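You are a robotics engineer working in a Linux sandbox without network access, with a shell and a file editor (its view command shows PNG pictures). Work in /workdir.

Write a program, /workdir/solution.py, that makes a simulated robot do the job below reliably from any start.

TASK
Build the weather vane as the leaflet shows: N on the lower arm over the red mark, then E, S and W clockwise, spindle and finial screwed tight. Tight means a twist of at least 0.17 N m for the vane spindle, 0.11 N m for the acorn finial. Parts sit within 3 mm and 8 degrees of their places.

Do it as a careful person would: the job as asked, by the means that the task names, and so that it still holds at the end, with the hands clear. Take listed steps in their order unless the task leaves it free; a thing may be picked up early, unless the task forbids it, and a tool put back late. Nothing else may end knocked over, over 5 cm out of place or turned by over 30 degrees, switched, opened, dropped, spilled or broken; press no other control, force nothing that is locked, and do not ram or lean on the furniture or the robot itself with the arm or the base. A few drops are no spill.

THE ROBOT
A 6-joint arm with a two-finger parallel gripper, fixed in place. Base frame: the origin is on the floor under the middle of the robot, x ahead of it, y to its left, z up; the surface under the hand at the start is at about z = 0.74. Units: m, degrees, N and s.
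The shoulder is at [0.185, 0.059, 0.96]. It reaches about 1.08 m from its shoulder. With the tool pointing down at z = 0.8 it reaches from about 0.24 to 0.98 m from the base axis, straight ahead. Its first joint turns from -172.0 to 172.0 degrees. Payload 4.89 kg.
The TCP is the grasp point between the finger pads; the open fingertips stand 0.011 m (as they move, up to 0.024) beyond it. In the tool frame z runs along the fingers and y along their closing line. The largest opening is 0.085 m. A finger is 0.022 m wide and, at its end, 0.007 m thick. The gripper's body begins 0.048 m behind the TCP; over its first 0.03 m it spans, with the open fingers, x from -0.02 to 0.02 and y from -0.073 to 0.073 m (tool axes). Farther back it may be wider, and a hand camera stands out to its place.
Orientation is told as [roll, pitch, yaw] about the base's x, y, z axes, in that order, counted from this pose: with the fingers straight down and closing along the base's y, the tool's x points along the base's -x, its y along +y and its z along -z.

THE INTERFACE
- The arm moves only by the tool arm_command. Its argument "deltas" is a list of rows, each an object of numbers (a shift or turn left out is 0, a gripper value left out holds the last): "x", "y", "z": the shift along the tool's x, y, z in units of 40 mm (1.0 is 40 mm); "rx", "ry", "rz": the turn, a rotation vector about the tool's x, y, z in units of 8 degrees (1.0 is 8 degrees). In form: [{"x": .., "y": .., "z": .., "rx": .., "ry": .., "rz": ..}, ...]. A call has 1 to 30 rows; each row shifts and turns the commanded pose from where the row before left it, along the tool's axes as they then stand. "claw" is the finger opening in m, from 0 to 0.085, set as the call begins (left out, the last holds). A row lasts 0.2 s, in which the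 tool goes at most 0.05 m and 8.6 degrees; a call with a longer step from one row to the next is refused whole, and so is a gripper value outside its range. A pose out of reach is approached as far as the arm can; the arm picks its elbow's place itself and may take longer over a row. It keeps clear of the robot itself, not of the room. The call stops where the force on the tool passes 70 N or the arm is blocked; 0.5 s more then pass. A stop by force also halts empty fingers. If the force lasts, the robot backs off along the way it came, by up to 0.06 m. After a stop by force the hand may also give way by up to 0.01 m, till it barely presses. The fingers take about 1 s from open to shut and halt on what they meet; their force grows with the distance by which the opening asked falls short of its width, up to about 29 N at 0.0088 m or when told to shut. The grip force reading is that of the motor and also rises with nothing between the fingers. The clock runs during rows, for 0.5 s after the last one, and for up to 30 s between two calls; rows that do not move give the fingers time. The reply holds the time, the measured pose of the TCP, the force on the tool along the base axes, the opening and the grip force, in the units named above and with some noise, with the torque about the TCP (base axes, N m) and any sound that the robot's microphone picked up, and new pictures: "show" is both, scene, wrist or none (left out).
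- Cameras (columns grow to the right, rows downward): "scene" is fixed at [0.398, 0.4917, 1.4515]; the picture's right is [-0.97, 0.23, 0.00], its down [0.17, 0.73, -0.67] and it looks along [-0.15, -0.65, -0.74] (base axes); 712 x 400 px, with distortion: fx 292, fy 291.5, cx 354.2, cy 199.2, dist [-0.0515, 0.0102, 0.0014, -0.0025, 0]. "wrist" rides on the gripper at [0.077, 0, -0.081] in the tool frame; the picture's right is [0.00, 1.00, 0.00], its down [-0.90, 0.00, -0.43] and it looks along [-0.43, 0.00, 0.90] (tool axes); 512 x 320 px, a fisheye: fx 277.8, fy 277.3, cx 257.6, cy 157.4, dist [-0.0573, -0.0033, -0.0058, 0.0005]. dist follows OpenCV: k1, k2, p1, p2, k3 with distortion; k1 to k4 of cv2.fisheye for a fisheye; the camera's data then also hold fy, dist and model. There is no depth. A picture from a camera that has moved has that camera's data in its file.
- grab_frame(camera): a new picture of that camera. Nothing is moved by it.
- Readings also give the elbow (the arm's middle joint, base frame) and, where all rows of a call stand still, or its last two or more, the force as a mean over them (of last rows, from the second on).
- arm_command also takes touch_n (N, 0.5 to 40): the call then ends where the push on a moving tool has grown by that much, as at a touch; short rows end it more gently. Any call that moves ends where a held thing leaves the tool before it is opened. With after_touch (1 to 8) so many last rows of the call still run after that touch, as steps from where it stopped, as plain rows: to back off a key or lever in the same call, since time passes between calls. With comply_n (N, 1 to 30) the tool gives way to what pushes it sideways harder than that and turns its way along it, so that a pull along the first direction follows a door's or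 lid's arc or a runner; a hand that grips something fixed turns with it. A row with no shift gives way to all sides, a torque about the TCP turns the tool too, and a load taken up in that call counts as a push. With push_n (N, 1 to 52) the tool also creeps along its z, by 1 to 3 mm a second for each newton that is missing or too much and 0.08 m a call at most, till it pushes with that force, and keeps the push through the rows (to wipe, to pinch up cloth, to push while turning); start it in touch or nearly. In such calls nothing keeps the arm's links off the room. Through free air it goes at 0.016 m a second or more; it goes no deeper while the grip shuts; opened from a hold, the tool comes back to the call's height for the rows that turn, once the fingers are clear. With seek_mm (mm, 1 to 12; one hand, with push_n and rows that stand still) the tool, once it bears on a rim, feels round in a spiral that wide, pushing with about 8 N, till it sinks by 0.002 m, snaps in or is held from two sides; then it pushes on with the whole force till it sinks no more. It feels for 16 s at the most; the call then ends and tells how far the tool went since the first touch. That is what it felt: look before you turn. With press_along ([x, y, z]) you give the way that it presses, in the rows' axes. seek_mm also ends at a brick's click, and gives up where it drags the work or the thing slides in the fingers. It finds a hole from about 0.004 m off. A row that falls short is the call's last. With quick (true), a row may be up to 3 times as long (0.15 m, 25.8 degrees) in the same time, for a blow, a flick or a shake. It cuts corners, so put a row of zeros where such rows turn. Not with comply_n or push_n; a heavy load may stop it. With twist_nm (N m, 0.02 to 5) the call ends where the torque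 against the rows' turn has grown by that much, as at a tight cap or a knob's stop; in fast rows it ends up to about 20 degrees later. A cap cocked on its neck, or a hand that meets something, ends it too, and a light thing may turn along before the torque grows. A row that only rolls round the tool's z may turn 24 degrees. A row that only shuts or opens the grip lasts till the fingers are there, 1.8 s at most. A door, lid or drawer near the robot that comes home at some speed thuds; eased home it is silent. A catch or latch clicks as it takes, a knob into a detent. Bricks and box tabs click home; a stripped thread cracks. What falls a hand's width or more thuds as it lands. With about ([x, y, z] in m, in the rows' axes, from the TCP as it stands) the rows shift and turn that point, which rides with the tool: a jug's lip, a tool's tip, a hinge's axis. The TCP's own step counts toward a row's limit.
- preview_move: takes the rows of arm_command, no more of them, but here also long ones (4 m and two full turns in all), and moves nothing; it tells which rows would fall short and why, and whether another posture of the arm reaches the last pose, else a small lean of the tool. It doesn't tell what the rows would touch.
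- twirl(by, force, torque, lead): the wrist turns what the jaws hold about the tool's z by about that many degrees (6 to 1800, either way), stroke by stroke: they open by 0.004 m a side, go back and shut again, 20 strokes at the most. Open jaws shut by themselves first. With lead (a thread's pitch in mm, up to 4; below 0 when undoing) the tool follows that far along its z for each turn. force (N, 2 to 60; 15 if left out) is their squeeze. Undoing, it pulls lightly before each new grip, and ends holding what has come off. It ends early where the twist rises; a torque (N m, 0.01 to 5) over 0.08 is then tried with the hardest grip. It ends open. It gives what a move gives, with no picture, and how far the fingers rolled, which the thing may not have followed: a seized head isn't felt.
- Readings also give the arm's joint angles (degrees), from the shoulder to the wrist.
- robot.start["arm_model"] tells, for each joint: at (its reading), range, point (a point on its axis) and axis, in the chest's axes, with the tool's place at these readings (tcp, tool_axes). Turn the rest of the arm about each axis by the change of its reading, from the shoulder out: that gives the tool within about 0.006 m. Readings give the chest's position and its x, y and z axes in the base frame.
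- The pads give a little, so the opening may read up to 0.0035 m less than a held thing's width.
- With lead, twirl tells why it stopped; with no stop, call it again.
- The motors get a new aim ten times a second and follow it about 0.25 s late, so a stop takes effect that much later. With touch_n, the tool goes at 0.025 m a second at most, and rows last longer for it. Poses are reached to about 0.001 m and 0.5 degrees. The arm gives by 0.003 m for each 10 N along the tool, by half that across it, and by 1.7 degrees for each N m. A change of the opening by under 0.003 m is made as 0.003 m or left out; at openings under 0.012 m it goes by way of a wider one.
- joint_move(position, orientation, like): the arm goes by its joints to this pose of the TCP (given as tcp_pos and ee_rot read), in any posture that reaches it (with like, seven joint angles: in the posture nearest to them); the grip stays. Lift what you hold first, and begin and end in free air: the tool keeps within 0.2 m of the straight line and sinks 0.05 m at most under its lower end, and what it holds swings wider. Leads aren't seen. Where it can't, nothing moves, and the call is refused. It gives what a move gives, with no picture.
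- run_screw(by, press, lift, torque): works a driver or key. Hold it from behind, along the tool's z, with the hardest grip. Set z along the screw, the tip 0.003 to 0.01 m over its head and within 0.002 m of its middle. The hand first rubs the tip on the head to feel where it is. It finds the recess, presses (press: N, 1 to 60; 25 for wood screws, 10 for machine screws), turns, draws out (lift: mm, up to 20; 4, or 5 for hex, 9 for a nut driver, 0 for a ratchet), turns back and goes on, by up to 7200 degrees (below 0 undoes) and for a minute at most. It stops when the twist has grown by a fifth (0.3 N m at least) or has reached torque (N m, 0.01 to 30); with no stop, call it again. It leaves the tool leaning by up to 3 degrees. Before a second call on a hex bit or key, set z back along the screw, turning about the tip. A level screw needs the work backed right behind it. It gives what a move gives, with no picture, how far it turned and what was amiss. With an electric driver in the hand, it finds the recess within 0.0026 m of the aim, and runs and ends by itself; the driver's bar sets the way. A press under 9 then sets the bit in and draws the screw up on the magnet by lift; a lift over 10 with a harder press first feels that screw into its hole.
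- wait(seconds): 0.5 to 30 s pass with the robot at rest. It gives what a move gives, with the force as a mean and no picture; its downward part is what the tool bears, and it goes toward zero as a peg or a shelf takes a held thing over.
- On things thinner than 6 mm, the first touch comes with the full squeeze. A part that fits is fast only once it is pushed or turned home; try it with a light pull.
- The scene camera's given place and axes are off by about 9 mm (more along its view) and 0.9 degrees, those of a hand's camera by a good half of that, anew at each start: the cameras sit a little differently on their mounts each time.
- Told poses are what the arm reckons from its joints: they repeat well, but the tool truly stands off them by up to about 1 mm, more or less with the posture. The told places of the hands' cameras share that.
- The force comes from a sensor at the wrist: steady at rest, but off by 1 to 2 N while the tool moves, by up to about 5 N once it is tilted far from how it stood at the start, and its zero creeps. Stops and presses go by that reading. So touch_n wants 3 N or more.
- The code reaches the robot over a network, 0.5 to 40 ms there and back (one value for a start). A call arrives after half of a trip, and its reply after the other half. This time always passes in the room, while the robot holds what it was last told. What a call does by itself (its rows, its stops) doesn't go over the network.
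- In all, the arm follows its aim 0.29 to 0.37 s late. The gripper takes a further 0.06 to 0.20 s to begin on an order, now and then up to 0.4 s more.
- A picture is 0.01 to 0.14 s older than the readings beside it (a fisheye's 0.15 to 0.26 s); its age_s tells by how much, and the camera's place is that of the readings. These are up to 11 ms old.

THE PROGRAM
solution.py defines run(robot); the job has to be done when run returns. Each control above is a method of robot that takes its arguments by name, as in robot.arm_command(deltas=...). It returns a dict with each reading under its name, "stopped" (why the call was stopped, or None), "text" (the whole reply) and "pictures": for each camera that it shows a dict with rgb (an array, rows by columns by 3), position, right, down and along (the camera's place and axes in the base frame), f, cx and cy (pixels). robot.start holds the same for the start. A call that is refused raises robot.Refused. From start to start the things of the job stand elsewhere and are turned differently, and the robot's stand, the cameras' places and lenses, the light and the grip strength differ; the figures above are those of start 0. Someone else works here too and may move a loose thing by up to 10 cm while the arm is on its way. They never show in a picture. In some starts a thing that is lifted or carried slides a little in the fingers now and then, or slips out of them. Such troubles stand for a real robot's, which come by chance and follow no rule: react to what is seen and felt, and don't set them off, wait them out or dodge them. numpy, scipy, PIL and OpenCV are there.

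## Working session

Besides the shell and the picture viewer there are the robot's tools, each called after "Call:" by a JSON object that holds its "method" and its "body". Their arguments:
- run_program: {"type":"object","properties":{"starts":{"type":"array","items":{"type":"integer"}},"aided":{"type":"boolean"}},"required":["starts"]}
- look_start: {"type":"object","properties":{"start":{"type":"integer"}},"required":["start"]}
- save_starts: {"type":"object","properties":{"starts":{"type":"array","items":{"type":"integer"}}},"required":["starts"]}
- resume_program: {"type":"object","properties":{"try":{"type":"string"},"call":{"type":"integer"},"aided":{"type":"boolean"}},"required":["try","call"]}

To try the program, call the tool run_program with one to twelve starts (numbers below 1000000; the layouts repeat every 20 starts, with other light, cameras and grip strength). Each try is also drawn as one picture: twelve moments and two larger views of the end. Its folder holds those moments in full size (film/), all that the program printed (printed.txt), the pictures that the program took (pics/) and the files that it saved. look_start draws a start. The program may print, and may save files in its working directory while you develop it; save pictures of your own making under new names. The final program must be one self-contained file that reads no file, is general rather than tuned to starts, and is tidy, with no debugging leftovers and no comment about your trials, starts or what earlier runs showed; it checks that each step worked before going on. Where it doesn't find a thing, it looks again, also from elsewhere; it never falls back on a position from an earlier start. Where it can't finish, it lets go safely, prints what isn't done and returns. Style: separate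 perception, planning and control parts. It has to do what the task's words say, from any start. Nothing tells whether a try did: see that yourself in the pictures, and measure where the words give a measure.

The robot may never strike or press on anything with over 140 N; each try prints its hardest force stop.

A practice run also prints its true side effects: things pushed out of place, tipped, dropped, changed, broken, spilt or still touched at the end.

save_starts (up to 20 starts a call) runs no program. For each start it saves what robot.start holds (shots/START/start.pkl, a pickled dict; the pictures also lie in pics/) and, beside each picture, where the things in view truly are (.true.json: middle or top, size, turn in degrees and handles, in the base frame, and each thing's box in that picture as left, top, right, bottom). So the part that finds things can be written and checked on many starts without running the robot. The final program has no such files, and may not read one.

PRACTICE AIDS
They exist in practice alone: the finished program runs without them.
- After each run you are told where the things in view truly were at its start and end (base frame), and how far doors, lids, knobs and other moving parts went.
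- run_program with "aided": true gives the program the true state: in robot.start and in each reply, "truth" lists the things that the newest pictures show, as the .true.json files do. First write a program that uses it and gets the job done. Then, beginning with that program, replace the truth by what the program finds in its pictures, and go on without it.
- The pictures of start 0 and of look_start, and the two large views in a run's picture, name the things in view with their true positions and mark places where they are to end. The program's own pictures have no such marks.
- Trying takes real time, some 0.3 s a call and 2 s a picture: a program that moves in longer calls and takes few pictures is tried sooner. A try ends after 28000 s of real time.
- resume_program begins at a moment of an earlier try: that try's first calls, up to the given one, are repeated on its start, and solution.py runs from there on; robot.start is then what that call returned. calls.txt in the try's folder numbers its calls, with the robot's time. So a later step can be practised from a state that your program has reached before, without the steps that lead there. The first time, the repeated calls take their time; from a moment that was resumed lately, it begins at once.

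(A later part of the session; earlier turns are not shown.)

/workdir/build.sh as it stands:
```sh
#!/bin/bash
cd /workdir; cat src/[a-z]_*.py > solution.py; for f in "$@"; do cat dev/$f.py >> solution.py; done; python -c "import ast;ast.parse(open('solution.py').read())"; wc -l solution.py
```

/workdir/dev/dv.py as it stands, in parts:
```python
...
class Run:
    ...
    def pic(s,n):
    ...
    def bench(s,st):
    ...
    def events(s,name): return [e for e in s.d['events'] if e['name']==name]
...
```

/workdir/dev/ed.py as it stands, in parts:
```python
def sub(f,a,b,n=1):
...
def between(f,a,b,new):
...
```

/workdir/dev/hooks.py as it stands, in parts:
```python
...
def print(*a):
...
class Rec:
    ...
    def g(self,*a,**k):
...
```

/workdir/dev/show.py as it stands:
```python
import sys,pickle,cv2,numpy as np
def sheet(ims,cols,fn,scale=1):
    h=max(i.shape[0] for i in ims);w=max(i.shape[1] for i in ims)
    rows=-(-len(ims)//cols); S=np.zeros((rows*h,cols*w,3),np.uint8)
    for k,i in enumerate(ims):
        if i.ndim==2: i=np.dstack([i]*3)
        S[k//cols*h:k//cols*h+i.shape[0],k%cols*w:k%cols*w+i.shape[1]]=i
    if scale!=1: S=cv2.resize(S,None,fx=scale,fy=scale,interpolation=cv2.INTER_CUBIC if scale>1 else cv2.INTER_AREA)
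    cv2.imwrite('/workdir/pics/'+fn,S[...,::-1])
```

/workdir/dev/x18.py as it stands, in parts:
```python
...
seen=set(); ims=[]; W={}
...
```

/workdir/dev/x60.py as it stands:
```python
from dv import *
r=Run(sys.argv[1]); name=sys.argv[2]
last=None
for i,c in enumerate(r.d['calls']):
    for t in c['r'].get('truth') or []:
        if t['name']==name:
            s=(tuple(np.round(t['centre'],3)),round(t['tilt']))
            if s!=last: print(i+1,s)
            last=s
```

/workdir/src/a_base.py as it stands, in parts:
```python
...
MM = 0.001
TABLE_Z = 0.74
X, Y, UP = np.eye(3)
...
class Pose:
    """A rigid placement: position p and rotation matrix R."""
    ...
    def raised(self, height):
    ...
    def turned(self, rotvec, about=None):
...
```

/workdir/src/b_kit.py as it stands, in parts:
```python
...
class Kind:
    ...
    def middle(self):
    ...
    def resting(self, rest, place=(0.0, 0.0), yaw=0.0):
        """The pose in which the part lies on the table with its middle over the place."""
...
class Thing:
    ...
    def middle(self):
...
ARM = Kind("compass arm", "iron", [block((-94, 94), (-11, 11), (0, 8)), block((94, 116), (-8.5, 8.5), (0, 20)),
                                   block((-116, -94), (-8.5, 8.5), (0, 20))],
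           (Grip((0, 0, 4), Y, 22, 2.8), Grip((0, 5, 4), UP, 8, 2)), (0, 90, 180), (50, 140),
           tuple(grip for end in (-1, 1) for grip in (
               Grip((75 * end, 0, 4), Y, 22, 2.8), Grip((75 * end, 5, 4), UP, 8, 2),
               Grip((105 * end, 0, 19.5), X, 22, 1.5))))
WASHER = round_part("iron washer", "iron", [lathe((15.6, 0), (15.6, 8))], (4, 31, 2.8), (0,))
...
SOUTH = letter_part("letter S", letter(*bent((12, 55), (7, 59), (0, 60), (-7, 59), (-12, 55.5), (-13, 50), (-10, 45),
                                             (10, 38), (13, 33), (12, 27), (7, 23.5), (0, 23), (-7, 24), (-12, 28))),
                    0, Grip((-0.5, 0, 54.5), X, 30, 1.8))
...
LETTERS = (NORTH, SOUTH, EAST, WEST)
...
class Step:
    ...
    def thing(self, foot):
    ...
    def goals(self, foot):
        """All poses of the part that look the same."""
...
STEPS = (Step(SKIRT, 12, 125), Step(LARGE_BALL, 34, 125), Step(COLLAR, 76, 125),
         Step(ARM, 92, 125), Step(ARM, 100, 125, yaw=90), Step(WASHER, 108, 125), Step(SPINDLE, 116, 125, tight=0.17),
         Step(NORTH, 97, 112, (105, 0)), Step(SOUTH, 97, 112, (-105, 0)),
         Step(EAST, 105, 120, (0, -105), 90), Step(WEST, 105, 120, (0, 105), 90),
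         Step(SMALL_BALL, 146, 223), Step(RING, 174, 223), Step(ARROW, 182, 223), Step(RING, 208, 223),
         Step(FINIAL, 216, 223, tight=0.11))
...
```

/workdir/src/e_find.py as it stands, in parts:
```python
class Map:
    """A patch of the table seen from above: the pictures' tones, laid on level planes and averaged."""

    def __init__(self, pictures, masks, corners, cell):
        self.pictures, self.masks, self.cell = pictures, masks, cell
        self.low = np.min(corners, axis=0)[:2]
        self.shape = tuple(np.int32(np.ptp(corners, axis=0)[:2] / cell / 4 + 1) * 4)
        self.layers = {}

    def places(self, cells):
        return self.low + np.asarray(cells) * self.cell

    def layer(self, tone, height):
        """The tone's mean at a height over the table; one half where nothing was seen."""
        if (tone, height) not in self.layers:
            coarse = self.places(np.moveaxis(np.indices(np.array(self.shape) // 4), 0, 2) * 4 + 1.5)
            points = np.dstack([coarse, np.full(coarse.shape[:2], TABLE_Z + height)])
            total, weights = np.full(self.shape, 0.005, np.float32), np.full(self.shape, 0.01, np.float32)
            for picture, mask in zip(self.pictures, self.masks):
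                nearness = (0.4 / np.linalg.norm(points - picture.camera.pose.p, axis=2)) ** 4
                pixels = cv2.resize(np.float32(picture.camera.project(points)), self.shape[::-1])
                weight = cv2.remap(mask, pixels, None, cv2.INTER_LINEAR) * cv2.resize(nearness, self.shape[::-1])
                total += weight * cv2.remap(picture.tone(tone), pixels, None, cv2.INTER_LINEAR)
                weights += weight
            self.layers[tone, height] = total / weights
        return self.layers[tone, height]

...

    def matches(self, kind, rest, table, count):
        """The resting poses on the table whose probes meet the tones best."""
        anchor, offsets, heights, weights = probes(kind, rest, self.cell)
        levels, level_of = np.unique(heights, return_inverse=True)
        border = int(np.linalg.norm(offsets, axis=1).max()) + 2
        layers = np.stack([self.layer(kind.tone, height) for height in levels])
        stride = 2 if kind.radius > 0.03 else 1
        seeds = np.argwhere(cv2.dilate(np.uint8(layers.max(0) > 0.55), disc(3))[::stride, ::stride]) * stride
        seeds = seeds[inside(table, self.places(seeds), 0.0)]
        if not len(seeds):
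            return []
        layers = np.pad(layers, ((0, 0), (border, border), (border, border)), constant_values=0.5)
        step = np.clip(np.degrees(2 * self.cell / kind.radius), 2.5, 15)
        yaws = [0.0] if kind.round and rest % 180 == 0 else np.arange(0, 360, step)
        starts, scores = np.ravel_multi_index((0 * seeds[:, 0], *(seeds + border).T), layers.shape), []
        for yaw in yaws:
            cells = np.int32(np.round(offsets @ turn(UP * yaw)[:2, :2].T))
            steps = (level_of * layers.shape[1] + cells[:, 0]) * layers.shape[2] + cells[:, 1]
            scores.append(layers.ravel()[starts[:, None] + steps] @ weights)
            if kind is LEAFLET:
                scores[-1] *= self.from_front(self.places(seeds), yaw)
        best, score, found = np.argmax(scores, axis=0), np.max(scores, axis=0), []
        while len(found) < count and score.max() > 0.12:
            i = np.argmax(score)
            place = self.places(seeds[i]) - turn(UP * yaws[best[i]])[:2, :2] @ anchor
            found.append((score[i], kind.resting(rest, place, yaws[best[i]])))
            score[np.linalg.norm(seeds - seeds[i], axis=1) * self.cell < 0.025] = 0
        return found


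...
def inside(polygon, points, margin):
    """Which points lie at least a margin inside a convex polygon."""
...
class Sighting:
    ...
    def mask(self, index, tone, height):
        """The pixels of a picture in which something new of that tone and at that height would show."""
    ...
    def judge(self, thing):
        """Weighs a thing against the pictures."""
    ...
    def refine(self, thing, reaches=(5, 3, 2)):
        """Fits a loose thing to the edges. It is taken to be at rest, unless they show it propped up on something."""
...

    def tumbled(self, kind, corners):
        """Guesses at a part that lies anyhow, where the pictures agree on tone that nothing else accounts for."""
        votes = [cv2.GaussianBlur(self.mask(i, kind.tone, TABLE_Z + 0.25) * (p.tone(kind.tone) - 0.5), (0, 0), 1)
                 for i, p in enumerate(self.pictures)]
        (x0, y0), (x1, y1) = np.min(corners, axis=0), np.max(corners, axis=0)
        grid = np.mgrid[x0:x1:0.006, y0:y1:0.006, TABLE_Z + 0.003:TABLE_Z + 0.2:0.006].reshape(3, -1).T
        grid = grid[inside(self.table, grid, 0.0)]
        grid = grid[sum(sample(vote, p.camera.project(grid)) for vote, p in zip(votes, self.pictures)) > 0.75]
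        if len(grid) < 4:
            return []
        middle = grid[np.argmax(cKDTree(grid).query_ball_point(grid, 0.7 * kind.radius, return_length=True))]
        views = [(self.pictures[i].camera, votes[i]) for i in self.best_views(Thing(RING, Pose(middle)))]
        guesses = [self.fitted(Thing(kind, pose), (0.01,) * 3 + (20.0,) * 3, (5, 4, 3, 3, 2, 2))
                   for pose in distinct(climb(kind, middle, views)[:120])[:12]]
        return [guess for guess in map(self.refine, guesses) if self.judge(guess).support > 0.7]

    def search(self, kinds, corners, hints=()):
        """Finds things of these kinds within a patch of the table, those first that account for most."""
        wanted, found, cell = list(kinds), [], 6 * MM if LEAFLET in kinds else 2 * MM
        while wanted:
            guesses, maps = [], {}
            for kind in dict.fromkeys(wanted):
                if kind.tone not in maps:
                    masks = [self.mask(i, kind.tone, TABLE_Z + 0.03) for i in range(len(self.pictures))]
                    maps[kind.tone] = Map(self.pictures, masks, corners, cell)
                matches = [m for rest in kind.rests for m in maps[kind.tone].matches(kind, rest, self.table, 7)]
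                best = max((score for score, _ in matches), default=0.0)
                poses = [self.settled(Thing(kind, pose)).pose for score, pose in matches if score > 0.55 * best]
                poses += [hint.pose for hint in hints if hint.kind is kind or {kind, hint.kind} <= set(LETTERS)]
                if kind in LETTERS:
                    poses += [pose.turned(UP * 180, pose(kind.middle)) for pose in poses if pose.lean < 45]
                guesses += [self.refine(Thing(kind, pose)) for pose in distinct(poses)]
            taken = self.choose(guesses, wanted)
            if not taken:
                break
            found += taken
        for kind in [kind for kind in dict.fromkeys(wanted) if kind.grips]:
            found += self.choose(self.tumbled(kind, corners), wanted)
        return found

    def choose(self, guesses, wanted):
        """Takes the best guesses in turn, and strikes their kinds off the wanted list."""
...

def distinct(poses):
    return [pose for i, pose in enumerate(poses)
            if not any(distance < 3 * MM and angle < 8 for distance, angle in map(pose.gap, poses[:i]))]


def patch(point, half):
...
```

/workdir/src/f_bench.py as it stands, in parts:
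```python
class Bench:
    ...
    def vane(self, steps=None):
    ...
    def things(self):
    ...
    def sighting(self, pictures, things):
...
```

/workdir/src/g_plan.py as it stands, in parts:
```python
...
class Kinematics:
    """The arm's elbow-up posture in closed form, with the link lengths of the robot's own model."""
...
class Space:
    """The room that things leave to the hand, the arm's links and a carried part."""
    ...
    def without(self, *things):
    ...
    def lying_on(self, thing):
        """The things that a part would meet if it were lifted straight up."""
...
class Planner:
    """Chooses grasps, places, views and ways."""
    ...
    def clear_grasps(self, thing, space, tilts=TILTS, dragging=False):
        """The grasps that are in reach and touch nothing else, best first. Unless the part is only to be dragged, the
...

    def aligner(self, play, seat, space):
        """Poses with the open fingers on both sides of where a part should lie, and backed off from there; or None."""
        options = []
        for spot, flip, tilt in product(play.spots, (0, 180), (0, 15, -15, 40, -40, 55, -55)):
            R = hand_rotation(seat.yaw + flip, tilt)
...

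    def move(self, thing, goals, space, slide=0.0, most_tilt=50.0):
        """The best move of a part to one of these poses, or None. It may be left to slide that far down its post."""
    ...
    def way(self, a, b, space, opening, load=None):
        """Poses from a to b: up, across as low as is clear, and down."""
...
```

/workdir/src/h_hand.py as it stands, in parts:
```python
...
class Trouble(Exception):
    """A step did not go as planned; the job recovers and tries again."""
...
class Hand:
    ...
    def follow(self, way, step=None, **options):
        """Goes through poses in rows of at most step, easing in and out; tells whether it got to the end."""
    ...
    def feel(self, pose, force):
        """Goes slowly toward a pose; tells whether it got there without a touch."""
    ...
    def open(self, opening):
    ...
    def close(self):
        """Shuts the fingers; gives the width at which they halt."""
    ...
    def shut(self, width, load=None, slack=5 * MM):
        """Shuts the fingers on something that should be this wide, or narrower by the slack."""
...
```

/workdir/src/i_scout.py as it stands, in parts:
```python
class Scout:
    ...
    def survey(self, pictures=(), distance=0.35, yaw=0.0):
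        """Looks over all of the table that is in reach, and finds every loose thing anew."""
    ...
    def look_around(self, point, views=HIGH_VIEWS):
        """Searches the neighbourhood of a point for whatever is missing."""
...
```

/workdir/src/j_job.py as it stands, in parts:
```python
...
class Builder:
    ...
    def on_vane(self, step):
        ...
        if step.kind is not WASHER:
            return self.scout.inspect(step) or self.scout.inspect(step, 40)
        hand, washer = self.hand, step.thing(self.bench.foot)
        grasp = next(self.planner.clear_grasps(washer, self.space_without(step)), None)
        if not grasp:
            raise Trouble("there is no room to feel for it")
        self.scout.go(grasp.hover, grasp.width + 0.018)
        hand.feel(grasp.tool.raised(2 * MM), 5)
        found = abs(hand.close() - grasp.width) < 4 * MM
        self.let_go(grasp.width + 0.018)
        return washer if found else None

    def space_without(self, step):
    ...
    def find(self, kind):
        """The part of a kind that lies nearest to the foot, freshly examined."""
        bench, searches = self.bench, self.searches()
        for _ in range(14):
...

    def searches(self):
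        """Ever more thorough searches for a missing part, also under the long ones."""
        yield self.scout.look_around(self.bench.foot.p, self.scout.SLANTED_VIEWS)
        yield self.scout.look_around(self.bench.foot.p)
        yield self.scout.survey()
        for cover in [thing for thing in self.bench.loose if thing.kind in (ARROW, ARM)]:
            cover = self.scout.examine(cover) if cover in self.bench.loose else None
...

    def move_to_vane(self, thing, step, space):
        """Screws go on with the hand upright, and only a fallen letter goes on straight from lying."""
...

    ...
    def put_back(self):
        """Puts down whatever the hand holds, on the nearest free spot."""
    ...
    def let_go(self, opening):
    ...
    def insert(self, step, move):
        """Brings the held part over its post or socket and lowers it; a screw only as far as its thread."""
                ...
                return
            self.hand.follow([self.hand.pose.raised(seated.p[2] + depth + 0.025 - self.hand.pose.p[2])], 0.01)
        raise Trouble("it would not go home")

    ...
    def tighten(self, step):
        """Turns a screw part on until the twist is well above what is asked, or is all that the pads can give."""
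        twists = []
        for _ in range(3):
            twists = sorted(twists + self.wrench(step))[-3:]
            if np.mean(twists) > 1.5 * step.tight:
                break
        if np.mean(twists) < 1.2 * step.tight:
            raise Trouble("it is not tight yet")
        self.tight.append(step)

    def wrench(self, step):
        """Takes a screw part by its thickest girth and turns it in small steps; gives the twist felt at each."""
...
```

View /workdir/pics/a630.png

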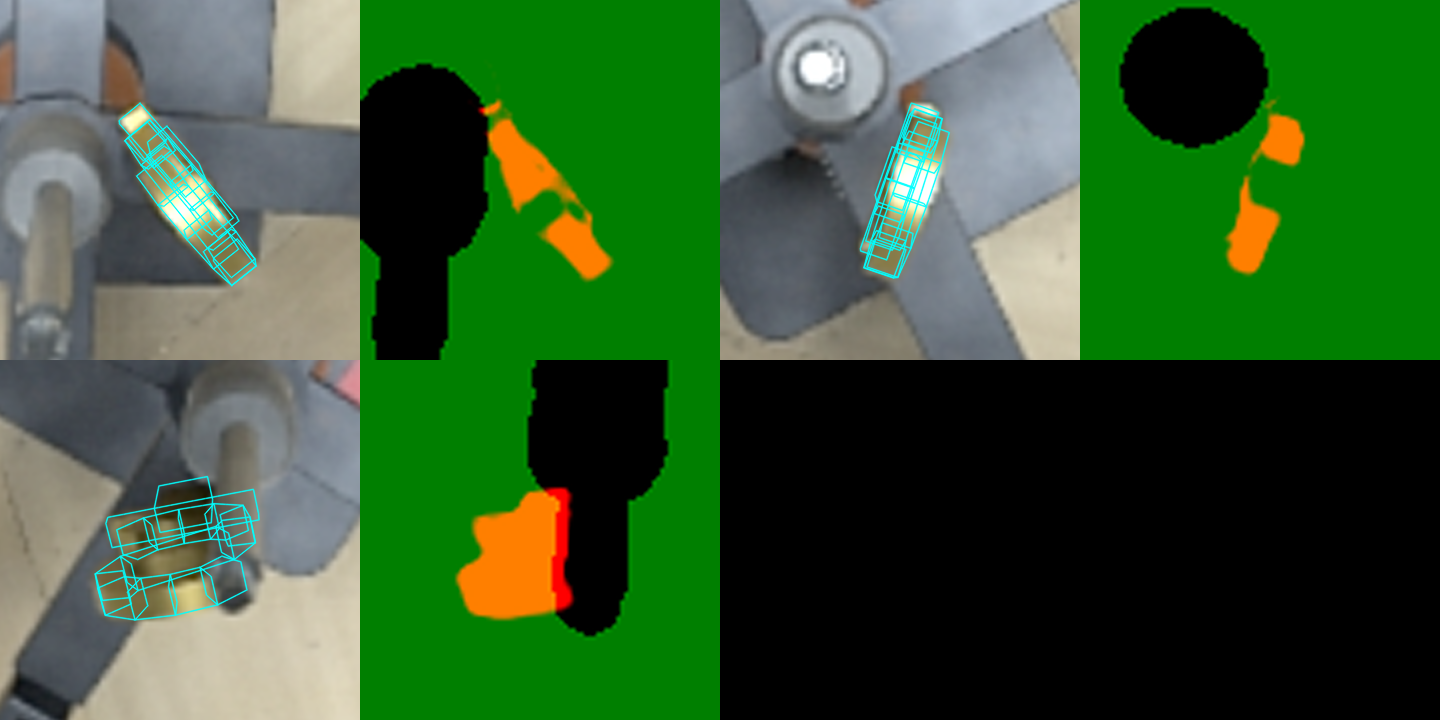

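```bash
cd /workdir; cat dev/ed.py; cp -r src dev/src_v1; python3 - <<'E'
import sys; sys.path.insert(0,'dev')
from ed import *
sub('e_find.py','''    """A patch of the table seen from above: the pictures' tones, laid on level planes and averaged."""

    def __init__(self, pictures, masks, corners, cell):
        self.pictures, self.masks, self.cell = pictures, masks, cell
''','''    """A patch of the table, or of a level above it, seen from above: the pictures' tones, laid on planes and averaged."""

    def __init__(self, pictures, masks, corners, cell, level=0.0):
        self.pictures, self.masks, self.cell, self.level = pictures, masks, cell, level
''')
sub('e_find.py','''"""A patch of the table, or of a level above it, seen from above: the pictures' tones, laid on planes and averaged."""''',
 '''"""A patch of the table, or of a level over it, seen from above: the pictures' mean tones on level planes."""''')
sub('e_find.py','''"""The tone's mean at a height over the table; one half where nothing was seen."""''','''"""The tone's mean at a height over the map's level; one half where nothing was seen."""''')
sub('e_find.py','np.full(coarse.shape[:2], TABLE_Z + height)','np.full(coarse.shape[:2], TABLE_Z + self.level + height)')
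sub('e_find.py','''    def matches(self, kind, rest, table, count):
        """The resting poses on the table whose probes meet the tones best."""''','''    def matches(self, kind, rest, polygon, count):
        """The resting poses within a polygon whose probes meet the tones best."""''')
sub('e_find.py','seeds = seeds[inside(table, self.places(seeds), 0.0)]','seeds = seeds[inside(polygon, self.places(seeds), 0.0)]')
sub('e_find.py','found.append((score[i], kind.resting(rest, place, yaws[best[i]])))','found.append((score[i], kind.resting(rest, place, yaws[best[i]]).raised(self.level)))')
sub('e_find.py','''    def tumbled(self, kind, corners):''','''    def perched(self, kind):
        """Guesses at a bright part that has come to rest on one of the vane's arms."""
        poses = []
        for arm in self.known if kind.tone != "iron" else ():
            if arm.kind is ARM and arm.bottom > TABLE_Z + 0.05:
                slab = arm.pose(ARM.pieces[0])
                masks = [self.mask(i, kind.tone, arm.middle[2] + 0.02) for i in range(len(self.pictures))]
                top = Map(self.pictures, masks, patch(arm.middle, 0.15), 2 * MM, slab[:, 2].max() - TABLE_Z)
                poses += [pose for rest in kind.rests for _, pose in top.matches(kind, rest, slab[:, :2], 2)]
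        guesses = [self.refine(Thing(kind, pose)) for pose in both_ways(kind, poses)]
        return [guess for guess in guesses if self.judge(guess).support > 0.7]

    def tumbled(self, kind, corners):''')
sub('e_find.py','''                if kind in LETTERS:
                    poses += [pose.turned(UP * 180, pose(kind.middle)) for pose in poses if pose.lean < 45]
                guesses += [self.refine(Thing(kind, pose)) for pose in distinct(poses)]''','''                guesses += [self.refine(Thing(kind, pose)) for pose in distinct(both_ways(kind, poses))]''')
sub('e_find.py','found += self.choose(self.tumbled(kind, corners), wanted)','found += self.choose(self.perched(kind) + self.tumbled(kind, corners), wanted)')
sub('e_find.py','''def distinct(poses):''','''def both_ways(kind, poses):
    """The poses, and for a standing letter also those that face the other way."""
    return poses + [pose.turned(UP * 180, pose(kind.middle)) for pose in poses if kind in LETTERS and pose.lean < 45]


def distinct(poses):''')

# job
sub('j_job.py','''        hand, washer = self.hand, step.thing(self.bench.foot)
        grasp = next(self.planner.clear_grasps(washer, self.space_without(step)), None)
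        if not grasp:
            raise Trouble("there is no room to feel for it")
        self.scout.go(grasp.hover, grasp.width + 0.018)
        hand.feel(grasp.tool.raised(2 * MM), 5)
        found = abs(hand.close() - grasp.width) < 4 * MM
        self.let_go(grasp.width + 0.018)
        return washer if found else None
''','''        washer = step.thing(self.bench.foot)
        grasp = next(self.planner.clear_grasps(washer, self.space_without(step)), None)
        if not grasp:
            raise Trouble("there is no room to feel for it")
        found = self.feel_for(grasp, grasp.width + 0.018)
        self.let_go(grasp.width + 0.018)
        return washer if found else None

    def feel_for(self, grasp, opening):
        """Shuts the fingers where a part may lie; tells whether they halt at its width."""
        self.scout.go(grasp.hover, opening)
        self.hand.feel(grasp.tool.raised(2 * MM), 5)
        return abs(self.hand.close() - grasp.width) < 4 * MM
''')
sub('j_job.py','bench, searches = self.bench, self.searches()','bench, searches = self.bench, self.searches(kind)')
sub('j_job.py','''    def searches(self):
        """Ever more thorough searches for a missing part, also under the long ones."""
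        yield self.scout.look_around(self.bench.foot.p, self.scout.SLANTED_VIEWS)
        yield self.scout.look_around(self.bench.foot.p)
        yield self.scout.survey()
''','''    def searches(self, kind):
        """Ever more thorough searches for a missing part, also under the long ones."""
        yield self.scout.look_around(self.bench.foot.p, self.scout.SLANTED_VIEWS)
        yield self.scout.look_around(self.bench.foot.p)
        yield self.scout.survey()
        if kind is WASHER:
            self.comb_arms()
            yield self.scout.look_around(self.bench.foot.p, self.scout.SLANTED_VIEWS)
''')
sub('j_job.py','''    def move_to_vane(self, thing, step, space):''','''    def comb_arms(self):
        """Feels along the tops of the arms for the iron washer, and puts it on the table if it lies there."""
        hand, space = self.hand, self.scout.space()
        arms = [thing for thing in self.bench.vane() if thing.kind is ARM]
        for reach, arm, end in product((26, 45, 64, 78), arms, (X, -X)):
            washer = Thing(WASHER, arm.pose * Pose((end * reach + UP * 8) * MM))
            across = (g for g in self.planner.clear_grasps(washer, space) if abs(g.tool.R[:, 1] @ arm.pose.R @ X) < 0.1)
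            for grasp in islice(across, 1):
                if self.feel_for(grasp, 0.06):
                    hand.shut(grasp.width, grasp.load)
                    hand.follow([grasp.hover], 6 * MM)
                    return self.put_back()
                hand.open(0.06)
                hand.follow([grasp.hover], 0.012)

    def move_to_vane(self, thing, step, space):''')
sub('j_job.py','''            self.hand.follow([self.hand.pose.raised(seated.p[2] + depth + 0.025 - self.hand.pose.p[2])], 0.01)
        raise''','''            too_soon = self.hand.pose.p[2] - seated.p[2] - depth
            self.hand.follow([self.hand.pose.raised(0.025 + abs(too_soon))], 0.01)
            if too_soon > 0.012:
                break
        raise''')
sub('j_job.py','''        twists = []
        for _ in range(3):
            twists = sorted(twists + self.wrench(step))[-3:]
            if np.mean(twists) > 1.5 * step.tight:
                break
        if np.mean(twists) < 1.2 * step.tight:
            raise Trouble("it is not tight yet")
        self.tight.append(step)
''','''        twists = []
        for margin in (1.5, 1.5, 1.25, 1.2, 1.15, 1.1, 1.05):
            twists = sorted(twists + self.wrench(step))[-3:]
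            if np.mean(twists) > margin * step.tight:
                return self.tight.append(step)
        raise Trouble("it is not tight yet")
''')
E
head -30 src/a_base.py; cat dev/hooks.py; cat dev/mkresume.py; cat dev/inject.py
```

```text
def sub(f,a,b,n=1):
    p='/workdir/src/'+f; s=open(p).read(); assert s.count(a)>=1,(f,a); assert n==0 or s.count(a)==n,(f,a,s.count(a)); open(p,'w').write(s.replace(a,b))
def between(f,a,b,new):
    p='/workdir/src/'+f; s=open(p).read(); i=s.index(a); j=s.index(b,i+1) if b else len(s); open(p,'w').write(s[:i]+new+s[j:])
"""Builds the weather vane of the leaflet with a six-joint arm and its hand camera.

The file has five parts: geometry and the kit's shapes, perception, planning, control, and the job itself.
Lengths are in metres and angles in degrees; the kit's drawings are written in millimetres.
"""
from collections import Counter
from contextlib import suppress
from dataclasses import dataclass, replace
from functools import cached_property, lru_cache
from itertools import product

import cv2
import numpy as np
from scipy.spatial import ConvexHull, cKDTree
from scipy.spatial.transform import Rotation

# ======================================================================================================================
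# Geometry
# ======================================================================================================================

MM = 0.001
TABLE_Z = 0.74
X, Y, UP = np.eye(3)
FINGERS_DOWN = np.diag([-1.0, 1.0, -1.0])


def unit(v):
    return v / (np.linalg.norm(v, axis=-1, keepdims=True) + 1e-12)




# ---- development only ----
import pickle, time, sys, traceback, builtins
NAMES={'vane foot':FOOT,'iron skirt':SKIRT,'large copper ball':LARGE_BALL,'wide brass collar':COLLAR,'compass arm':ARM,'iron washer':WASHER,'small copper ball':SMALL_BALL,'small brass ring':RING,'vane arrow':ARROW,'east letter':EAST,'north letter':NORTH,'west letter':WEST,'south letter':SOUTH,'vane spindle':SPINDLE,'acorn finial':FINIAL}
DEV=dict(calls=[],events=[],n=0,truth=[],depth=0,t0=time.time())
LOGF=open('log.txt','w')
def L(*a):
    c=DEV['calls'][-1]['r']['clock'] if DEV['calls'] else 0
    LOGF.write(f"{DEV['n']:4d} {c:6.0f} "+'  '*DEV['depth']+' '.join(map(str,a))+'\n'); LOGF.flush()
SAID=[]
def print(*a):
    L('PRINT',*a); SAID.append(f"[{DEV['n']}] "+' '.join(map(str,a)))
class Rec:
    def __init__(s,r): s.r=r; s.start=r.start; s.Refused=r.Refused
    def __getattr__(s,name):
        def f(**k):
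            if time.time()-DEV['t0']>DEV.get('cap',4200) or len(SAID)>DEV.get('most',14): raise RuntimeError('cap')
            o=getattr(s.r,name)(**k); DEV['n']+=1
            r={a:b for a,b in o.items() if a not in('pictures','text','chest axes','chest position')}
            r['pictures']={c:{a:b for a,b in p.items() if a!='rgb'} for c,p in o.get('pictures',{}).items()}
            DEV['calls'].append(dict(name=name,k={a:(b if a!='deltas' else len(b)) for a,b in k.items()},r=r))
            if o.get('truth'): DEV['truth']=o['truth']
            if o.get('sound'): L('SOUND',o['sound'])
            ex=[l for l in o['text'].split('\n') if not l.startswith(('clock','tcp_pos','ee_rot','contact_force','mean force','ft_torque','width','grasp_force','joint','elbow','chest'))and l.strip()]
            if (ex and 'show' not in k) or 'push_n' in k or k.get('claw')==0: L('.',name,{a:b for a,b in k.items() if a not in('deltas','press_along')},o['tcp_pos'],'w',o['width'],'F',o['contact_force'],' | '.join(ex)[:200])
            return o
        return f
def short(x):
    if isinstance(x,Thing):
        s=f"{x.kind.name}@{np.round((x.middle-(0,0,TABLE_Z))*1000).astype(int).tolist()}y{x.pose.yaw:.0f}l{x.pose.lean:.0f}"
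        c=[u for u in DEV['truth'] if NAMES.get(u['name']) is x.kind]
        if c:
            u=min(c,key=lambda u:np.linalg.norm(u['centre']-x.middle)); s+=f"<err{np.round((x.middle-u['centre'])*1000,1).tolist()} y{u['yaw']:.0f} l{u['tilt']}>"
        return s
    if isinstance(x,Pose): return f"P{np.round(x.p*1000,1).tolist()}y{x.yaw:.1f}l{x.lean:.0f}"
    if isinstance(x,Step): return x.kind.name
    if isinstance(x,Kind): return x.name
    if isinstance(x,Play): return x.kind.name
    if isinstance(x,Grasp): return f"G({short(x.tool)} w{x.width*1000:.0f}/{x.opening*1000:.0f} c{x.cost:.1f})"
    if isinstance(x,Move): return f"M({short(x.grasp)} -> {short(x.goal)} s{x.short*1000:.0f})"
    if isinstance(x,Picture): return f"pic{x.n}"
    if isinstance(x,Verdict): return f"V(v{x.in_view:.2f} c{x.contrast:.2f} s{x.support:.2f})"
    if isinstance(x,(list,tuple)): return '['+' '.join(map(short,x))+']'
    if isinstance(x,np.ndarray): return str(np.round(x,3).tolist()) if x.size<8 else '..'
    if isinstance(x,float): return f'{x:.4g}'
    if isinstance(x,(Space,Bench)): return ''
    return str(x)
def plain(t): return None if t is None else (t.kind.name,t.pose.p,t.pose.R)
def state(b): return dict(table=b.table,foot=None if b.foot is None else (b.foot.p,b.foot.R),fixed=[plain(t) for t in b.fixed],loose=[plain(t) for t in b.loose],built=[STEPS.index(s) for s in b.built],facing=b.facing)
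def trace(cls,name,enter=False,keep=False,after=None):
    f=getattr(cls,name)
    def g(self,*a,**k):
        t=time.time()
        if keep:
            DEV['events'].append(dict(name=name,n=DEV['n'],state=state(DEV['b'].bench),args=[[p.n for p in x] if isinstance(x,list) and x and isinstance(x[0],Picture) else x.n if isinstance(x,Picture) else plain(x) if isinstance(x,Thing) else STEPS.index(x) if isinstance(x,Step) else [plain(y) if isinstance(y,Thing) else y for y in x] if isinstance(x,list) else None if isinstance(x,(Space,Grasp,Move,Kind,Pose)) else x for x in a]))
        if enter: L(name,*map(short,a)); DEV['depth']+=1
        try: r=f(self,*a,**k)
        finally:
            if enter: DEV['depth']-=1
        if not enter: L(name,*[short(x)[:150] for x in a],'=>',short(r),after(self) if after else '',f'({time.time()-t:.1f}s)')
        return r
    setattr(cls,name,g)
_pic=Hand.picture
PICS={}
def _picture(self):
    p=_pic(self); p.n=DEV['n']; PICS[p.n]=dict(tool=(p.tool.p,p.tool.R),opening=p.opening,load=plain(p.load)); return p
Hand.picture=_picture
for n in ('complete','set_aside','pick','insert','put_down','screw','tighten','recover','clear_the_way','reseat','put_back','straighten','pinch','drag','wrench'): trace(Builder,n,True,n in('complete','set_aside'))
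for n in ('survey','look_around','relocate_foot','read_letters'): trace(Scout,n,True)
for n in ('examine',): trace(Scout,n)
for n in ('move_to_vane','on_vane','turn_of'): trace(Builder,n)
for n in ('feel','twist'): trace(Hand,n,after=lambda h:short(h.pose)+str(h.reply['contact_force']))
for n in ('track_foot','find_foot'): trace(Bench,n,keep=True,after=lambda b:short(b.vane()[:1]))
trace(Bench,'search_plate'); trace(Bench,'last_look',keep=True); trace(Bench,'seen_on_vane',keep=True)
trace(Bench,'update',keep=True,after=lambda b:'missing '+short(b.missing()))
_search=Sighting.search
def _s(self,kinds,*a):
    r=_search(self,kinds,*a)
    for t in r: L('  found',short(t))
    return r
Sighting.search=_s
_way=Planner.way
def _w(self,a,b,space,opening,load=None):
    r=_way(self,a,b,space,opening,load)
    m=min(space.room(t,opening,load=load) for t in r[::2])
    if m<0.003: L('TIGHT WAY',round(m*1000,1),short(a),short(b))
    return r
Planner.way=_w
_cal=calibrate
def calibrate(*a):
    r=_cal(*a); L('calibrate',short(r)); return r
_init=Builder.__init__
def _i(self,r): _init(self,r); DEV['b']=self
Builder.__init__=_i
_run=run
def run(robot):
    try: _run(Rec(robot))
    except Exception: L(traceback.format_exc()); builtins.print(traceback.format_exc()[-300:] if 'RuntimeError' not in traceback.format_exc() else 'cap')
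    b=DEV['b']
    pickle.dump(dict(calls=DEV['calls'],events=DEV['events'],pics=PICS,mount=b.scout.mount_error,wood=b.scout.wood,end=state(b.bench),start={k:v for k,v in robot.start.items() if k!='pictures'}),open('log.pkl','wb'))
    builtins.print(f"built {len(b.bench.built)} calls {DEV['n']} pics {len(PICS)} {time.time()-DEV['t0']:.0f}s; "+' / '.join(SAID)[:400])
# mkresume.py RUN STEP : dev/resume.py continues a run from the start of that step's complete()
from dv import *
import base64
r=Run(sys.argv[1]); e=[e for e in r.events('complete') if e['args'][0]==int(sys.argv[2])][int(os.environ.get('OCC',0))]
blob=base64.b64encode(pickle.dumps(dict(state=e['state'],mount=r.d['mount'],wood=r.d['wood'],start=r.d['start']))).decode()
open('/workdir/dev/resume.py','w').write(f'''

import base64
RES=pickle.loads(base64.b64decode("{blob}"))
_K=Kinematics.__init__
Kinematics.__init__=lambda s,start:_K(s,RES['start'])
def _gb(self):
    K={{k.name:k for k in [s.kind for s in STEPS]+[FOOT,LEAFLET,*FIXTURES]}}; un=lambda t:Thing(K[t[0]],Pose(t[1],t[2])); st=RES['state']; b=self.bench
    b.table=st['table']; b.foot=Pose(*st['foot']); b.fixed=[un(t) for t in st['fixed']]; b.loose=[un(t) for t in st['loose']]; b.built=[STEPS[i] for i in st['built']]; b.facing=st['facing']
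    self.mount_error=RES['mount']; self.wood=RES['wood']
Scout.get_bearings=_gb
_p=Builder.persist
def _persist(self,step):
    i=STEPS.index(step)
    if i>={sys.argv[3] if len(sys.argv)>3 else 99}: raise Trouble('dev end')
    if i>={int(sys.argv[2])}: _p(self,step)
Builder.persist=_persist
_st=Builder.straighten
Builder.straighten=lambda s,play:_st(s,play) if len(s.done)>={int(sys.argv[2])} else True
''')
print('resume at call',e['n'])


# ---- development only: my own drops, to practise the recovery ----
INJ=dict(rows=0,left=None,plan=None,step=None,load=None)
_complete=Builder.complete
def _c(self,step):
    INJ['step']=STEPS.index(step); return _complete(self,step)
Builder.complete=_c
_getattr=Rec.__getattr__
def _ga(s,name):
    f=_getattr(s,name)
    if name!='arm_command': return f
    def g(**k):
        if INJ['plan'] is None:
            rng=np.random.default_rng(int(abs(sum(s.start['tcp_pos']))*1e5)+int(s.start['pictures']['wrist']['rgb'].sum())%1000)
            INJ['plan']={int(i):int(rng.integers(4,42)) for i in [*DEV.get('must',()),*rng.choice(16,DEV.get('drops',3),replace=False)]}; L('DROPS',INJ['plan'])
        h=DEV['b'].hand
        if h.load is not None and INJ['step'] in INJ['plan'] and 'push_n' not in k and 'show' not in k and 'about' not in k:
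            n=len(k['deltas']); due=INJ['plan'][INJ['step']]
            if n>=due:
                del INJ['plan'][INJ['step']]
                o=f(**{**k,'deltas':k['deltas'][:max(due,1)]})
                L('INJECT DROP',h.load.kind.name,o['tcp_pos'])
                f(deltas=[{}],claw=min(0.085,o['width']+0.014)); return f(deltas=[{}],claw=0.0)
            INJ['plan'][INJ['step']]-=n
        return f(**k)
    return g
Rec.__getattr__=_ga
DEV['most']=16
```

```bash
cd /workdir; python3 - <<'E'
import sys; sys.path.insert(0,'dev')
from ed import *
between('j_job.py','    def comb_arms(self):','    def move_to_vane(','''    def comb_arms(self):
        """Feels along the tops of the arms for the iron washer, and puts it on the table if it lies there."""
        hand = self.hand
        for grasp in self.planner.arm_probes(self.bench.vane(), self.scout.space()):
            if self.feel_for(grasp, 0.06):
                hand.shut(grasp.width, grasp.load)
                hand.follow([grasp.hover], 6 * MM)
                return self.put_back()
            hand.open(0.06)
            hand.follow([grasp.hover], 0.012)

''')
sub('g_plan.py','''    def aligner(self, play, seat, space):''','''    def arm_probes(self, vane, space):
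        """Grasps across the vane's arms, from the middle out, that take a washer wherever it lies on them."""
        for reach, arm, end in product((26, 45, 64, 78), [t.pose for t in vane if t.kind is ARM], (X, -X)):
            washer = Thing(WASHER, arm * Pose((end * reach + UP * 8) * MM))
            yield from [g for g in self.clear_grasps(washer, space, (0,)) if abs(g.tool.R[:, 1] @ arm.R[:, 0]) < 0.1][:1]

    def aligner(self, play, seat, space):''')
sub('g_plan.py','''            yield from [g for g in self.clear_grasps(washer, space, (0,)) if abs(g.tool.R[:, 1] @ arm.R[:, 0]) < 0.1][:1]
''','''            across = [g for g in self.clear_grasps(washer, space, (0,)) if abs(g.tool.R[:, 1] @ arm.R[:, 0]) < 0.1]
            yield from across[:1]
''')
E
awk 'length>120' src/*; cd dev; export OMP_NUM_THREADS=1; python3 x63.py 032_start75 "letter S" 600 700 | grep -v judge; python3 x63.py 024_start9 "letter W" 450 530 | grep -v judge;  python3 x63.py 028_start64 "letter W" 396 410 | grep -v judge; python3 x63.py 028_start65 "small copper ball" 600 620 | grep -v judge; python3 x60.py 024_start9 "west letter" | tail -1
```

```text
update [604, 606, 608]
  => ['letter S@[609. -98.  40.] y-141 l20'] [] 1.6
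update [610, 612]
   tumbled -> []
  => [] ['letter S'] 0.5
update [614, 616, 618]
   tumbled -> []
  => [] ['letter S'] 2.1
update [620, 622, 624]
   tumbled -> []
  => [] ['letter S'] 1.2
update [626, 628, 630]
   tumbled -> []
  => ['letter S@[ 580. -276.  138.] y132 l1'] [] 2.8
update [632, 634, 636, 638, 640, 642, 644, 646, 648, 650, 652, 654, 656, 658, 660, 662, 664, 666, 668, 670, 672, 674]
   tumbled -> []
  => ['letter S@[ 580. -276.  139.] y132 l1'] ['small brass ring'] 19.6
update [676, 678, 680]
   tumbled -> []
  => [] ['letter S', 'small brass ring'] 3.3
update [682, 684]
   tumbled -> []
  => [] ['letter S'] 0.9
update [696, 698, 700]
   tumbled -> []
  => [] ['letter S'] 0.6
update [458, 460, 462]
   tumbled -> []
  => ['letter W@[ 576. -451.  140.] y-135 l1'] [] 3.0
update [464, 466, 468]
   tumbled -> []
  => ['letter W@[ 578. -451.  141.] y-136 l2'] [] 2.1
update [470, 472, 474]
   tumbled -> []
  => [] ['letter W'] 2.1
update [476, 478, 480, 482, 484, 486, 488, 490, 492, 494, 496, 498, 500, 502, 504, 506]
   tumbled -> ['letter W@[ 576. -449.  139.] y-135 l0', 'letter W@[ 576. -449.  139.] y-135 l0', 'letter W@[ 576. -449.  139.] y-135 l0', 'letter W@[ 576. -449.  139.] y-135 l0', 'letter W@[ 576. -449.  139.] y-135 l0', 'letter W@[ 576. -449.  139.] y45 l0', 'letter W@[ 576. -449.  139.] y45 l0', 'letter W@[ 576. -449.  139.] y-135 l0', 'letter W@[ 576. -449.  139.] y45 l0', 'letter W@[ 576. -449.  139.] y45 l0']
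  => ['letter W@[ 576. -449.  139.] y-136 l0'] [] 13.7
update [508, 510, 512]
   tumbled -> []
  => ['letter W@[ 573. -465.  138.] y-141 l1'] [] 0.6
update [514, 516]
   tumbled -> []
  => [] ['letter W'] 0.9
update [401, 403, 405]
   tumbled -> ['letter W@[ 491. -332.  137.] y-130 l33', 'letter W@[ 487. -337.  134.] y-130 l69']
  => ['letter W@[ 486. -337.  138.] y-129 l1'] ['small brass ring'] 3.4
update [407, 409]
   tumbled -> ['letter W@[ 486. -337.  140.] y-129 l1']
  => ['letter W@[ 487. -337.  140.] y-129 l1'] [] 2.6
update [606, 608, 610]
   tumbled -> ['small copper ball@[ 588. -387.  113.] y-106 l157', 'small copper ball@[ 588. -387.  113.] y60 l147', 'small copper ball@[ 588. -387.  113.] y-162 l61', 'small copper ball@[ 588. -387.  113.] y64 l139', 'small copper ball@[ 588. -387.  113.] y-95 l168', 'small copper ball@[ 588. -387.  113.] y31 l141', 'small copper ball@[ 588. -387.  113.] y-105 l166', 'small copper ball@[ 588. -387.  113.] y-125 l162', 'small copper ball@[ 588. -387.  113.] y104 l161', 'small copper ball@[ 588. -387.  113.] y34 l150', 'small copper ball@[ 588. -387.  113.] y85 l158', 'small copper ball@[ 588. -387.  113.] y63 l109']
  => ['small copper ball@[ 588. -387.  113.] y-54 l84'] [] 3.0
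update [612, 614, 616, 618, 620]
   tumbled -> ['small copper ball@[ 588. -387.  114.] y149 l77', 'small copper ball@[ 588. -387.  114.] y142 l81', 'small copper ball@[ 588. -387.  114.] y63 l128', 'small copper ball@[ 588. -387.  114.] y-131 l28', 'small copper ball@[ 588. -387.  114.] y-133 l29', 'small copper ball@[ 588. -387.  114.] y165 l44', 'small copper ball@[ 588. -387.  114.] y169 l45', 'small copper ball@[ 588. -387.  114.] y156 l47', 'small copper ball@[ 588. -387.  114.] y65 l120', 'small copper ball@[ 588. -387.  114.] y67 l123', 'small copper ball@[ 588. -387.  114.] y-131 l13', 'small copper ball@[ 588. -387.  114.] y141 l84']
  => ['small copper ball@[ 587. -388.  112.] y0 l0'] [] 2.7
453 ((np.float64(0.576), np.float64(-0.449), np.float64(0.879)), 0)
```

```bash
cd /workdir/dev; export OMP_NUM_THREADS=1; cat > x65.py <<'E'
from dv import *
r=Run('032_start75')
def d(t): return f"{t.kind.name}@{np.round((t.middle-[0,0,TABLE_Z])*1000)} y{t.pose.yaw:.0f} l{t.pose.lean:.0f}"
om=Map.matches
def m(s,kind,rest,poly,count):
    o=om(s,kind,rest,poly,count)
    if s.level and kind is SOUTH: print('  match',round(s.level,3),rest,[(round(float(a),2),d(Thing(kind,p))) for a,p in o])
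    return o
Map.matches=m
for e in r.events('update'):
    if e['args'][0][-1] in (608,618,630):
        b=r.bench(e['state']); P=[r.pic(n) for n in e['args'][0]]
        s=b.sighting(P,b.fixed+[t for t in b.loose if t.kind is not SOUTH])
        oj=s.judge
        def judge(t):
            v=oj(t); print('     judge',d(t),f"view {v.in_view:.2f} c {v.contrast:.2f} s {v.support:.2f} m {v.merit*1e6:.0f}"); return v
        s.judge=judge
        print(e['args'][0],[d(t) for t in s.perched(SOUTH)])
        if e['args'][0][-1]==630:
            pl=Planner(Kinematics(r.d['start'])); T=s.perched(SOUTH)[0]; sp=Space(pl.arm,b.things()+[T])
            mv=pl.move(T,STEPS[8].goals(b.foot),sp,0,50); print(mv and (mv.grasp.tool.p,mv.grasp.tool.yaw,mv.grasp.tool.lean,mv.grasp.width,mv.grasp.opening,mv.grasp.cost))
            print(sp.without(T).lying_on(T),[ (round(g.tool.yaw),round(g.tool.lean),g.width) for g in pl.clear_grasps(T,sp.without(T))])
E
python3 x65.py
```

```text
  match 0.1 0 [(0.29, 'letter S@[ 563. -267.  131.] y178 l0'), (0.16, 'letter S@[ 559. -187.  131.] y128 l0')]
  match 0.1 90 [(0.22, 'letter S@[ 561. -273.  103.] y142 l90')]
  match 0.1 -90 [(0.25, 'letter S@[ 558. -280.  103.] y78 l90')]
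  match 0.108 0 [(0.38, 'letter S@[ 579. -275.  139.] y135 l0')]
  match 0.108 90 [(0.34, 'letter S@[ 573. -276.  111.] y-82 l90'), (0.16, 'letter S@[ 586. -285.  111.] y50 l90')]
  match 0.108 -90 [(0.35, 'letter S@[ 574. -277.  111.] y85 l90')]
     judge letter S@[ 561. -266.  139.] y169 l5 view 0.30 c 0.17 s 0.30 m 52
     judge letter S@[ 567. -183.  127.] y100 l3 view 0.86 c 0.01 s 0.30 m -420
     judge letter S@[ 557. -271.  101.] y138 l91 view 0.21 c -0.01 s 0.26 m -70
     judge letter S@[ 554. -273.  101.] y74 l90 view 0.10 c -0.00 s 0.08 m -17
     judge letter S@[ 580. -275.  138.] y129 l0 view 0.89 c 0.71 s 0.75 m 616
     judge letter S@[ 573. -276.  108.] y-82 l90 view 0.58 c 0.15 s 0.15 m 38
     judge letter S@[ 584. -282.  109.] y45 l88 view 0.78 c 0.11 s 0.12 m -57
     judge letter S@[ 577. -280.  105.] y91 l90 view 0.07 c -0.11 s 0.12 m -4
     judge letter S@[ 563. -261.  139.] y-28 l6 view 0.46 c 0.12 s 0.20 m 12
     judge letter S@[ 567. -180.  124.] y-84 l4 view 0.84 c 0.01 s 0.36 m -471
     judge letter S@[ 581. -276.  138.] y-51 l1 view 0.89 c 0.70 s 0.67 m 553
[604, 606, 608] ['letter S@[ 580. -275.  138.] y129 l0']
  match 0.1 0 [(0.16, 'letter S@[ 563. -307.  131.] y-18 l0'), (0.15, 'letter S@[ 563. -267.  131.] y-4 l0')]
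  match 0.1 90 [(0.41, 'letter S@[ 568. -280.  103.] y-154 l90'), (0.34, 'letter S@[ 561. -312.  103.] y-75 l90')]
  match 0.1 -90 [(0.35, 'letter S@[ 563. -281.  103.] y21 l90'), (0.34, 'letter S@[ 559. -323.  103.] y64 l90')]
  match 0.108 0 [(0.42, 'letter S@[ 575. -275.  139.] y-111 l0')]
  match 0.108 90 [(0.41, 'letter S@[ 568. -275.  111.] y-147 l90'), (0.27, 'letter S@[ 585. -285.  111.] y135 l90')]
  match 0.108 -90 [(0.39, 'letter S@[ 566. -277.  111.] y28 l90')]
     judge letter S@[ 567. -308.  129.] y-19 l2 view 0.72 c 0.03 s 0.16 m 20
     judge letter S@[ 571. -268.  136.] y-2 l9 view 0.57 c 0.55 s 0.30 m 310
     judge letter S@[ 571. -279.  102.] y-154 l90 view 0.21 c 0.08 s 0.38 m 110
     judge letter S@[ 558. -310.  102.] y-75 l89 view 0.38 c 0.53 s 0.50 m 383
     judge letter S@[ 559. -285.  105.] y19 l91 view 0.15 c -0.20 s 0.31 m 114
     judge letter S@[ 560. -318.  101.] y58 l94 view 0.52 c 0.43 s 0.31 m 268
     judge letter S@[ 576. -274.  145.] y-121 l2 view 0.90 c 0.53 s 0.32 m 305
     judge letter S@[ 568. -275.  114.] y-143 l89 view 0.42 c 0.57 s 0.35 m 261
     judge letter S@[ 586. -284.  113.] y134 l93 view 0.91 c 0.28 s 0.18 m 91
     judge letter S@[ 566. -278.  110.] y37 l88 view 0.42 c 0.51 s 0.26 m 205
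     judge letter S@[ 568. -310.  133.] y167 l3 view 0.74 c -0.01 s 0.15 m -48
     judge letter S@[ 567. -270.  134.] y179 l5 view 0.43 c 0.36 s 0.31 m 219
     judge letter S@[ 576. -279.  135.] y59 l6 view 0.96 c 0.58 s 0.24 m 293
[614, 616, 618] []
  match 0.1 0 [(0.24, 'letter S@[ 563. -267.  131.] y178 l0')]
  match 0.1 90 []
  match 0.1 -90 []
  match 0.108 0 [(0.43, 'letter S@[ 579. -279.  139.] y-47 l0')]
  match 0.108 90 [(0.33, 'letter S@[ 569. -277.  111.] y85 l90')]
  match 0.108 -90 [(0.31, 'letter S@[ 574. -277.  111.] y85 l90')]
     judge letter S@[ 562. -265.  136.] y170 l5 view 0.39 c 0.21 s 0.30 m 20
     judge letter S@[ 580. -276.  138.] y-49 l1 view 0.80 c 0.68 s 0.77 m 534
     judge letter S@[ 566. -276.  115.] y82 l92 view 0.43 c 0.21 s 0.21 m 28
     judge letter S@[ 574. -278.  112.] y85 l90 view 0.55 c 0.18 s 0.17 m 21
     judge letter S@[ 564. -266.  139.] y-14 l2 view 0.42 c 0.15 s 0.37 m 13
     judge letter S@[ 580. -276.  138.] y132 l1 view 0.81 c 0.68 s 0.86 m 596
[626, 628, 630] ['letter S@[ 580. -276.  138.] y-49 l1', 'letter S@[ 580. -276.  138.] y132 l1']
  match 0.1 0 [(0.24, 'letter S@[ 563. -267.  131.] y178 l0')]
  match 0.1 90 []
  match 0.1 -90 []
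  match 0.108 0 [(0.43, 'letter S@[ 579. -279.  139.] y-47 l0')]
  match 0.108 90 [(0.33, 'letter S@[ 569. -277.  111.] y85 l90')]
  match 0.108 -90 [(0.31, 'letter S@[ 574. -277.  111.] y85 l90')]
     judge letter S@[ 562. -265.  136.] y170 l5 view 0.39 c 0.21 s 0.30 m 20
     judge letter S@[ 580. -276.  138.] y-49 l1 view 0.80 c 0.68 s 0.77 m 534
     judge letter S@[ 566. -276.  115.] y82 l92 view 0.43 c 0.21 s 0.21 m 28
     judge letter S@[ 574. -278.  112.] y85 l90 view 0.55 c 0.18 s 0.17 m 21
     judge letter S@[ 564. -266.  139.] y-14 l2 view 0.42 c 0.15 s 0.37 m 13
     judge letter S@[ 580. -276.  138.] y132 l1 view 0.81 c 0.68 s 0.86 m 596
(array([ 0.58, -0.28,  0.92]), -138.7514469863452, 179.99988540334746, 0.03, 0.048, np.float64(7.680173303561474))
[] [(-139, 180, 0.03), (41, 180, 0.03), (-139, 170, 0.03), (41, 170, 0.03), (-139, 160, 0.03), (131, 148, 0.006), (41, 160, 0.03), (-139, 148, 0.03), (41, 148, 0.03), (-139, 125, 0.034), (41, 125, 0.034), (-139, 135, 0.03), (41, 135, 0.03), (-139, 125, 0.03), (41, 125, 0.03)]
```

```bash
cd /workdir/dev; export OMP_NUM_THREADS=1; OCC=1 python3 mkresume.py 032_start75 8; cd ..; ./build.sh hooks resume
```

```text
resume at call 608
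2421 solution.py
```

Call:
{"method": "resume_program", "body": {"try": "032_start75", "call": 608, "aided": true}}

```text
start 75: the program ran to its end; ended at 1846 s after 195 calls; force stops 0; side effects: none; picture: runs/034_start75/film.png
truly, at the start (base frame, m): vane foot middle [0.552, -0.276, 0.803], turned 90.0 degrees; iron skirt middle [0.322, -0.321, 0.751], turned -16.0 degrees; large copper ball middle [0.45, -0.088, 0.761], turned -164.0 degrees; wide brass collar middle [0.192, -0.37, 0.748], turned 77.0 degrees; compass arm middle [0.79, -0.116, 0.762], turned -152.0 degrees; compass arm middle [0.858, -0.147, 0.762], turned -136.0 degrees; iron washer middle [0.34, -0.223, 0.744], turned 110.0 degrees; small copper ball middle [0.31, -0.596, 0.754], turned 6.0 degrees; small brass ring middle [0.243, -0.388, 0.744], turned 146.0 degrees; vane arrow middle [0.437, -0.513, 0.78], turned 145.0 degrees; small brass ring middle [0.258, -0.473, 0.744], turned 74.0 degrees; east letter middle [0.732, 0.054, 0.78], turned -141.0 degrees; north letter middle [0.677, 0.01, 0.78], turned -141.0 degrees; west letter middle [0.623, -0.033, 0.78], turned -141.0 degrees; south letter middle [0.568, -0.077, 0.78], turned -141.0 degrees; vane spindle middle [0.21, -0.444, 0.794], turned -144.0 degrees
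truly, at the end (base frame, m): vane foot middle [0.552, -0.276, 0.803], turned 90.0 degrees; iron skirt middle [0.552, -0.275, 0.763], turned 8.0 degrees; large copper ball middle [0.552, -0.275, 0.795], turned -179.0 degrees; compass arm middle [0.552, -0.276, 0.842], turned 89.0 degrees; compass arm middle [0.552, -0.276, 0.85], turned 177.0 degrees; iron washer middle [0.552, -0.277, 0.852], turned 119.0 degrees; small copper ball middle [0.31, -0.596, 0.754], turned 6.0 degrees; small brass ring middle [0.243, -0.388, 0.744], turned 146.0 degrees; vane arrow middle [0.437, -0.513, 0.78], turned 145.0 degrees; small brass ring middle [0.258, -0.473, 0.744], turned 74.0 degrees; east letter middle [0.732, 0.054, 0.78], turned -141.0 degrees; north letter middle [0.554, -0.171, 0.868], turned 89.0 degrees; west letter middle [0.623, -0.033, 0.78], turned -141.0 degrees; south letter middle [0.564, -0.257, 0.86], turned 132.0 degrees; vane spindle middle [0.552, -0.276, 0.909], turned -119.0 degrees; acorn finial middle [0.115, -0.465, 0.752], turned -134.0 degrees
built 8 calls 195 pics 82 1225s; [36] The letter S: a move stopped: stopped in row 1: the held thing left the tool; the commanded pose is now the measured one. / [74] The letter S: the letter S cannot be reached. / [86] The letter S: the letter S cannot be reached. / [98] The letter S: the letter S cannot be reached. / [110] The letter S: the letter S cannot be reached. / [122] The letter S: the letter S cannot be reached. / [134
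```

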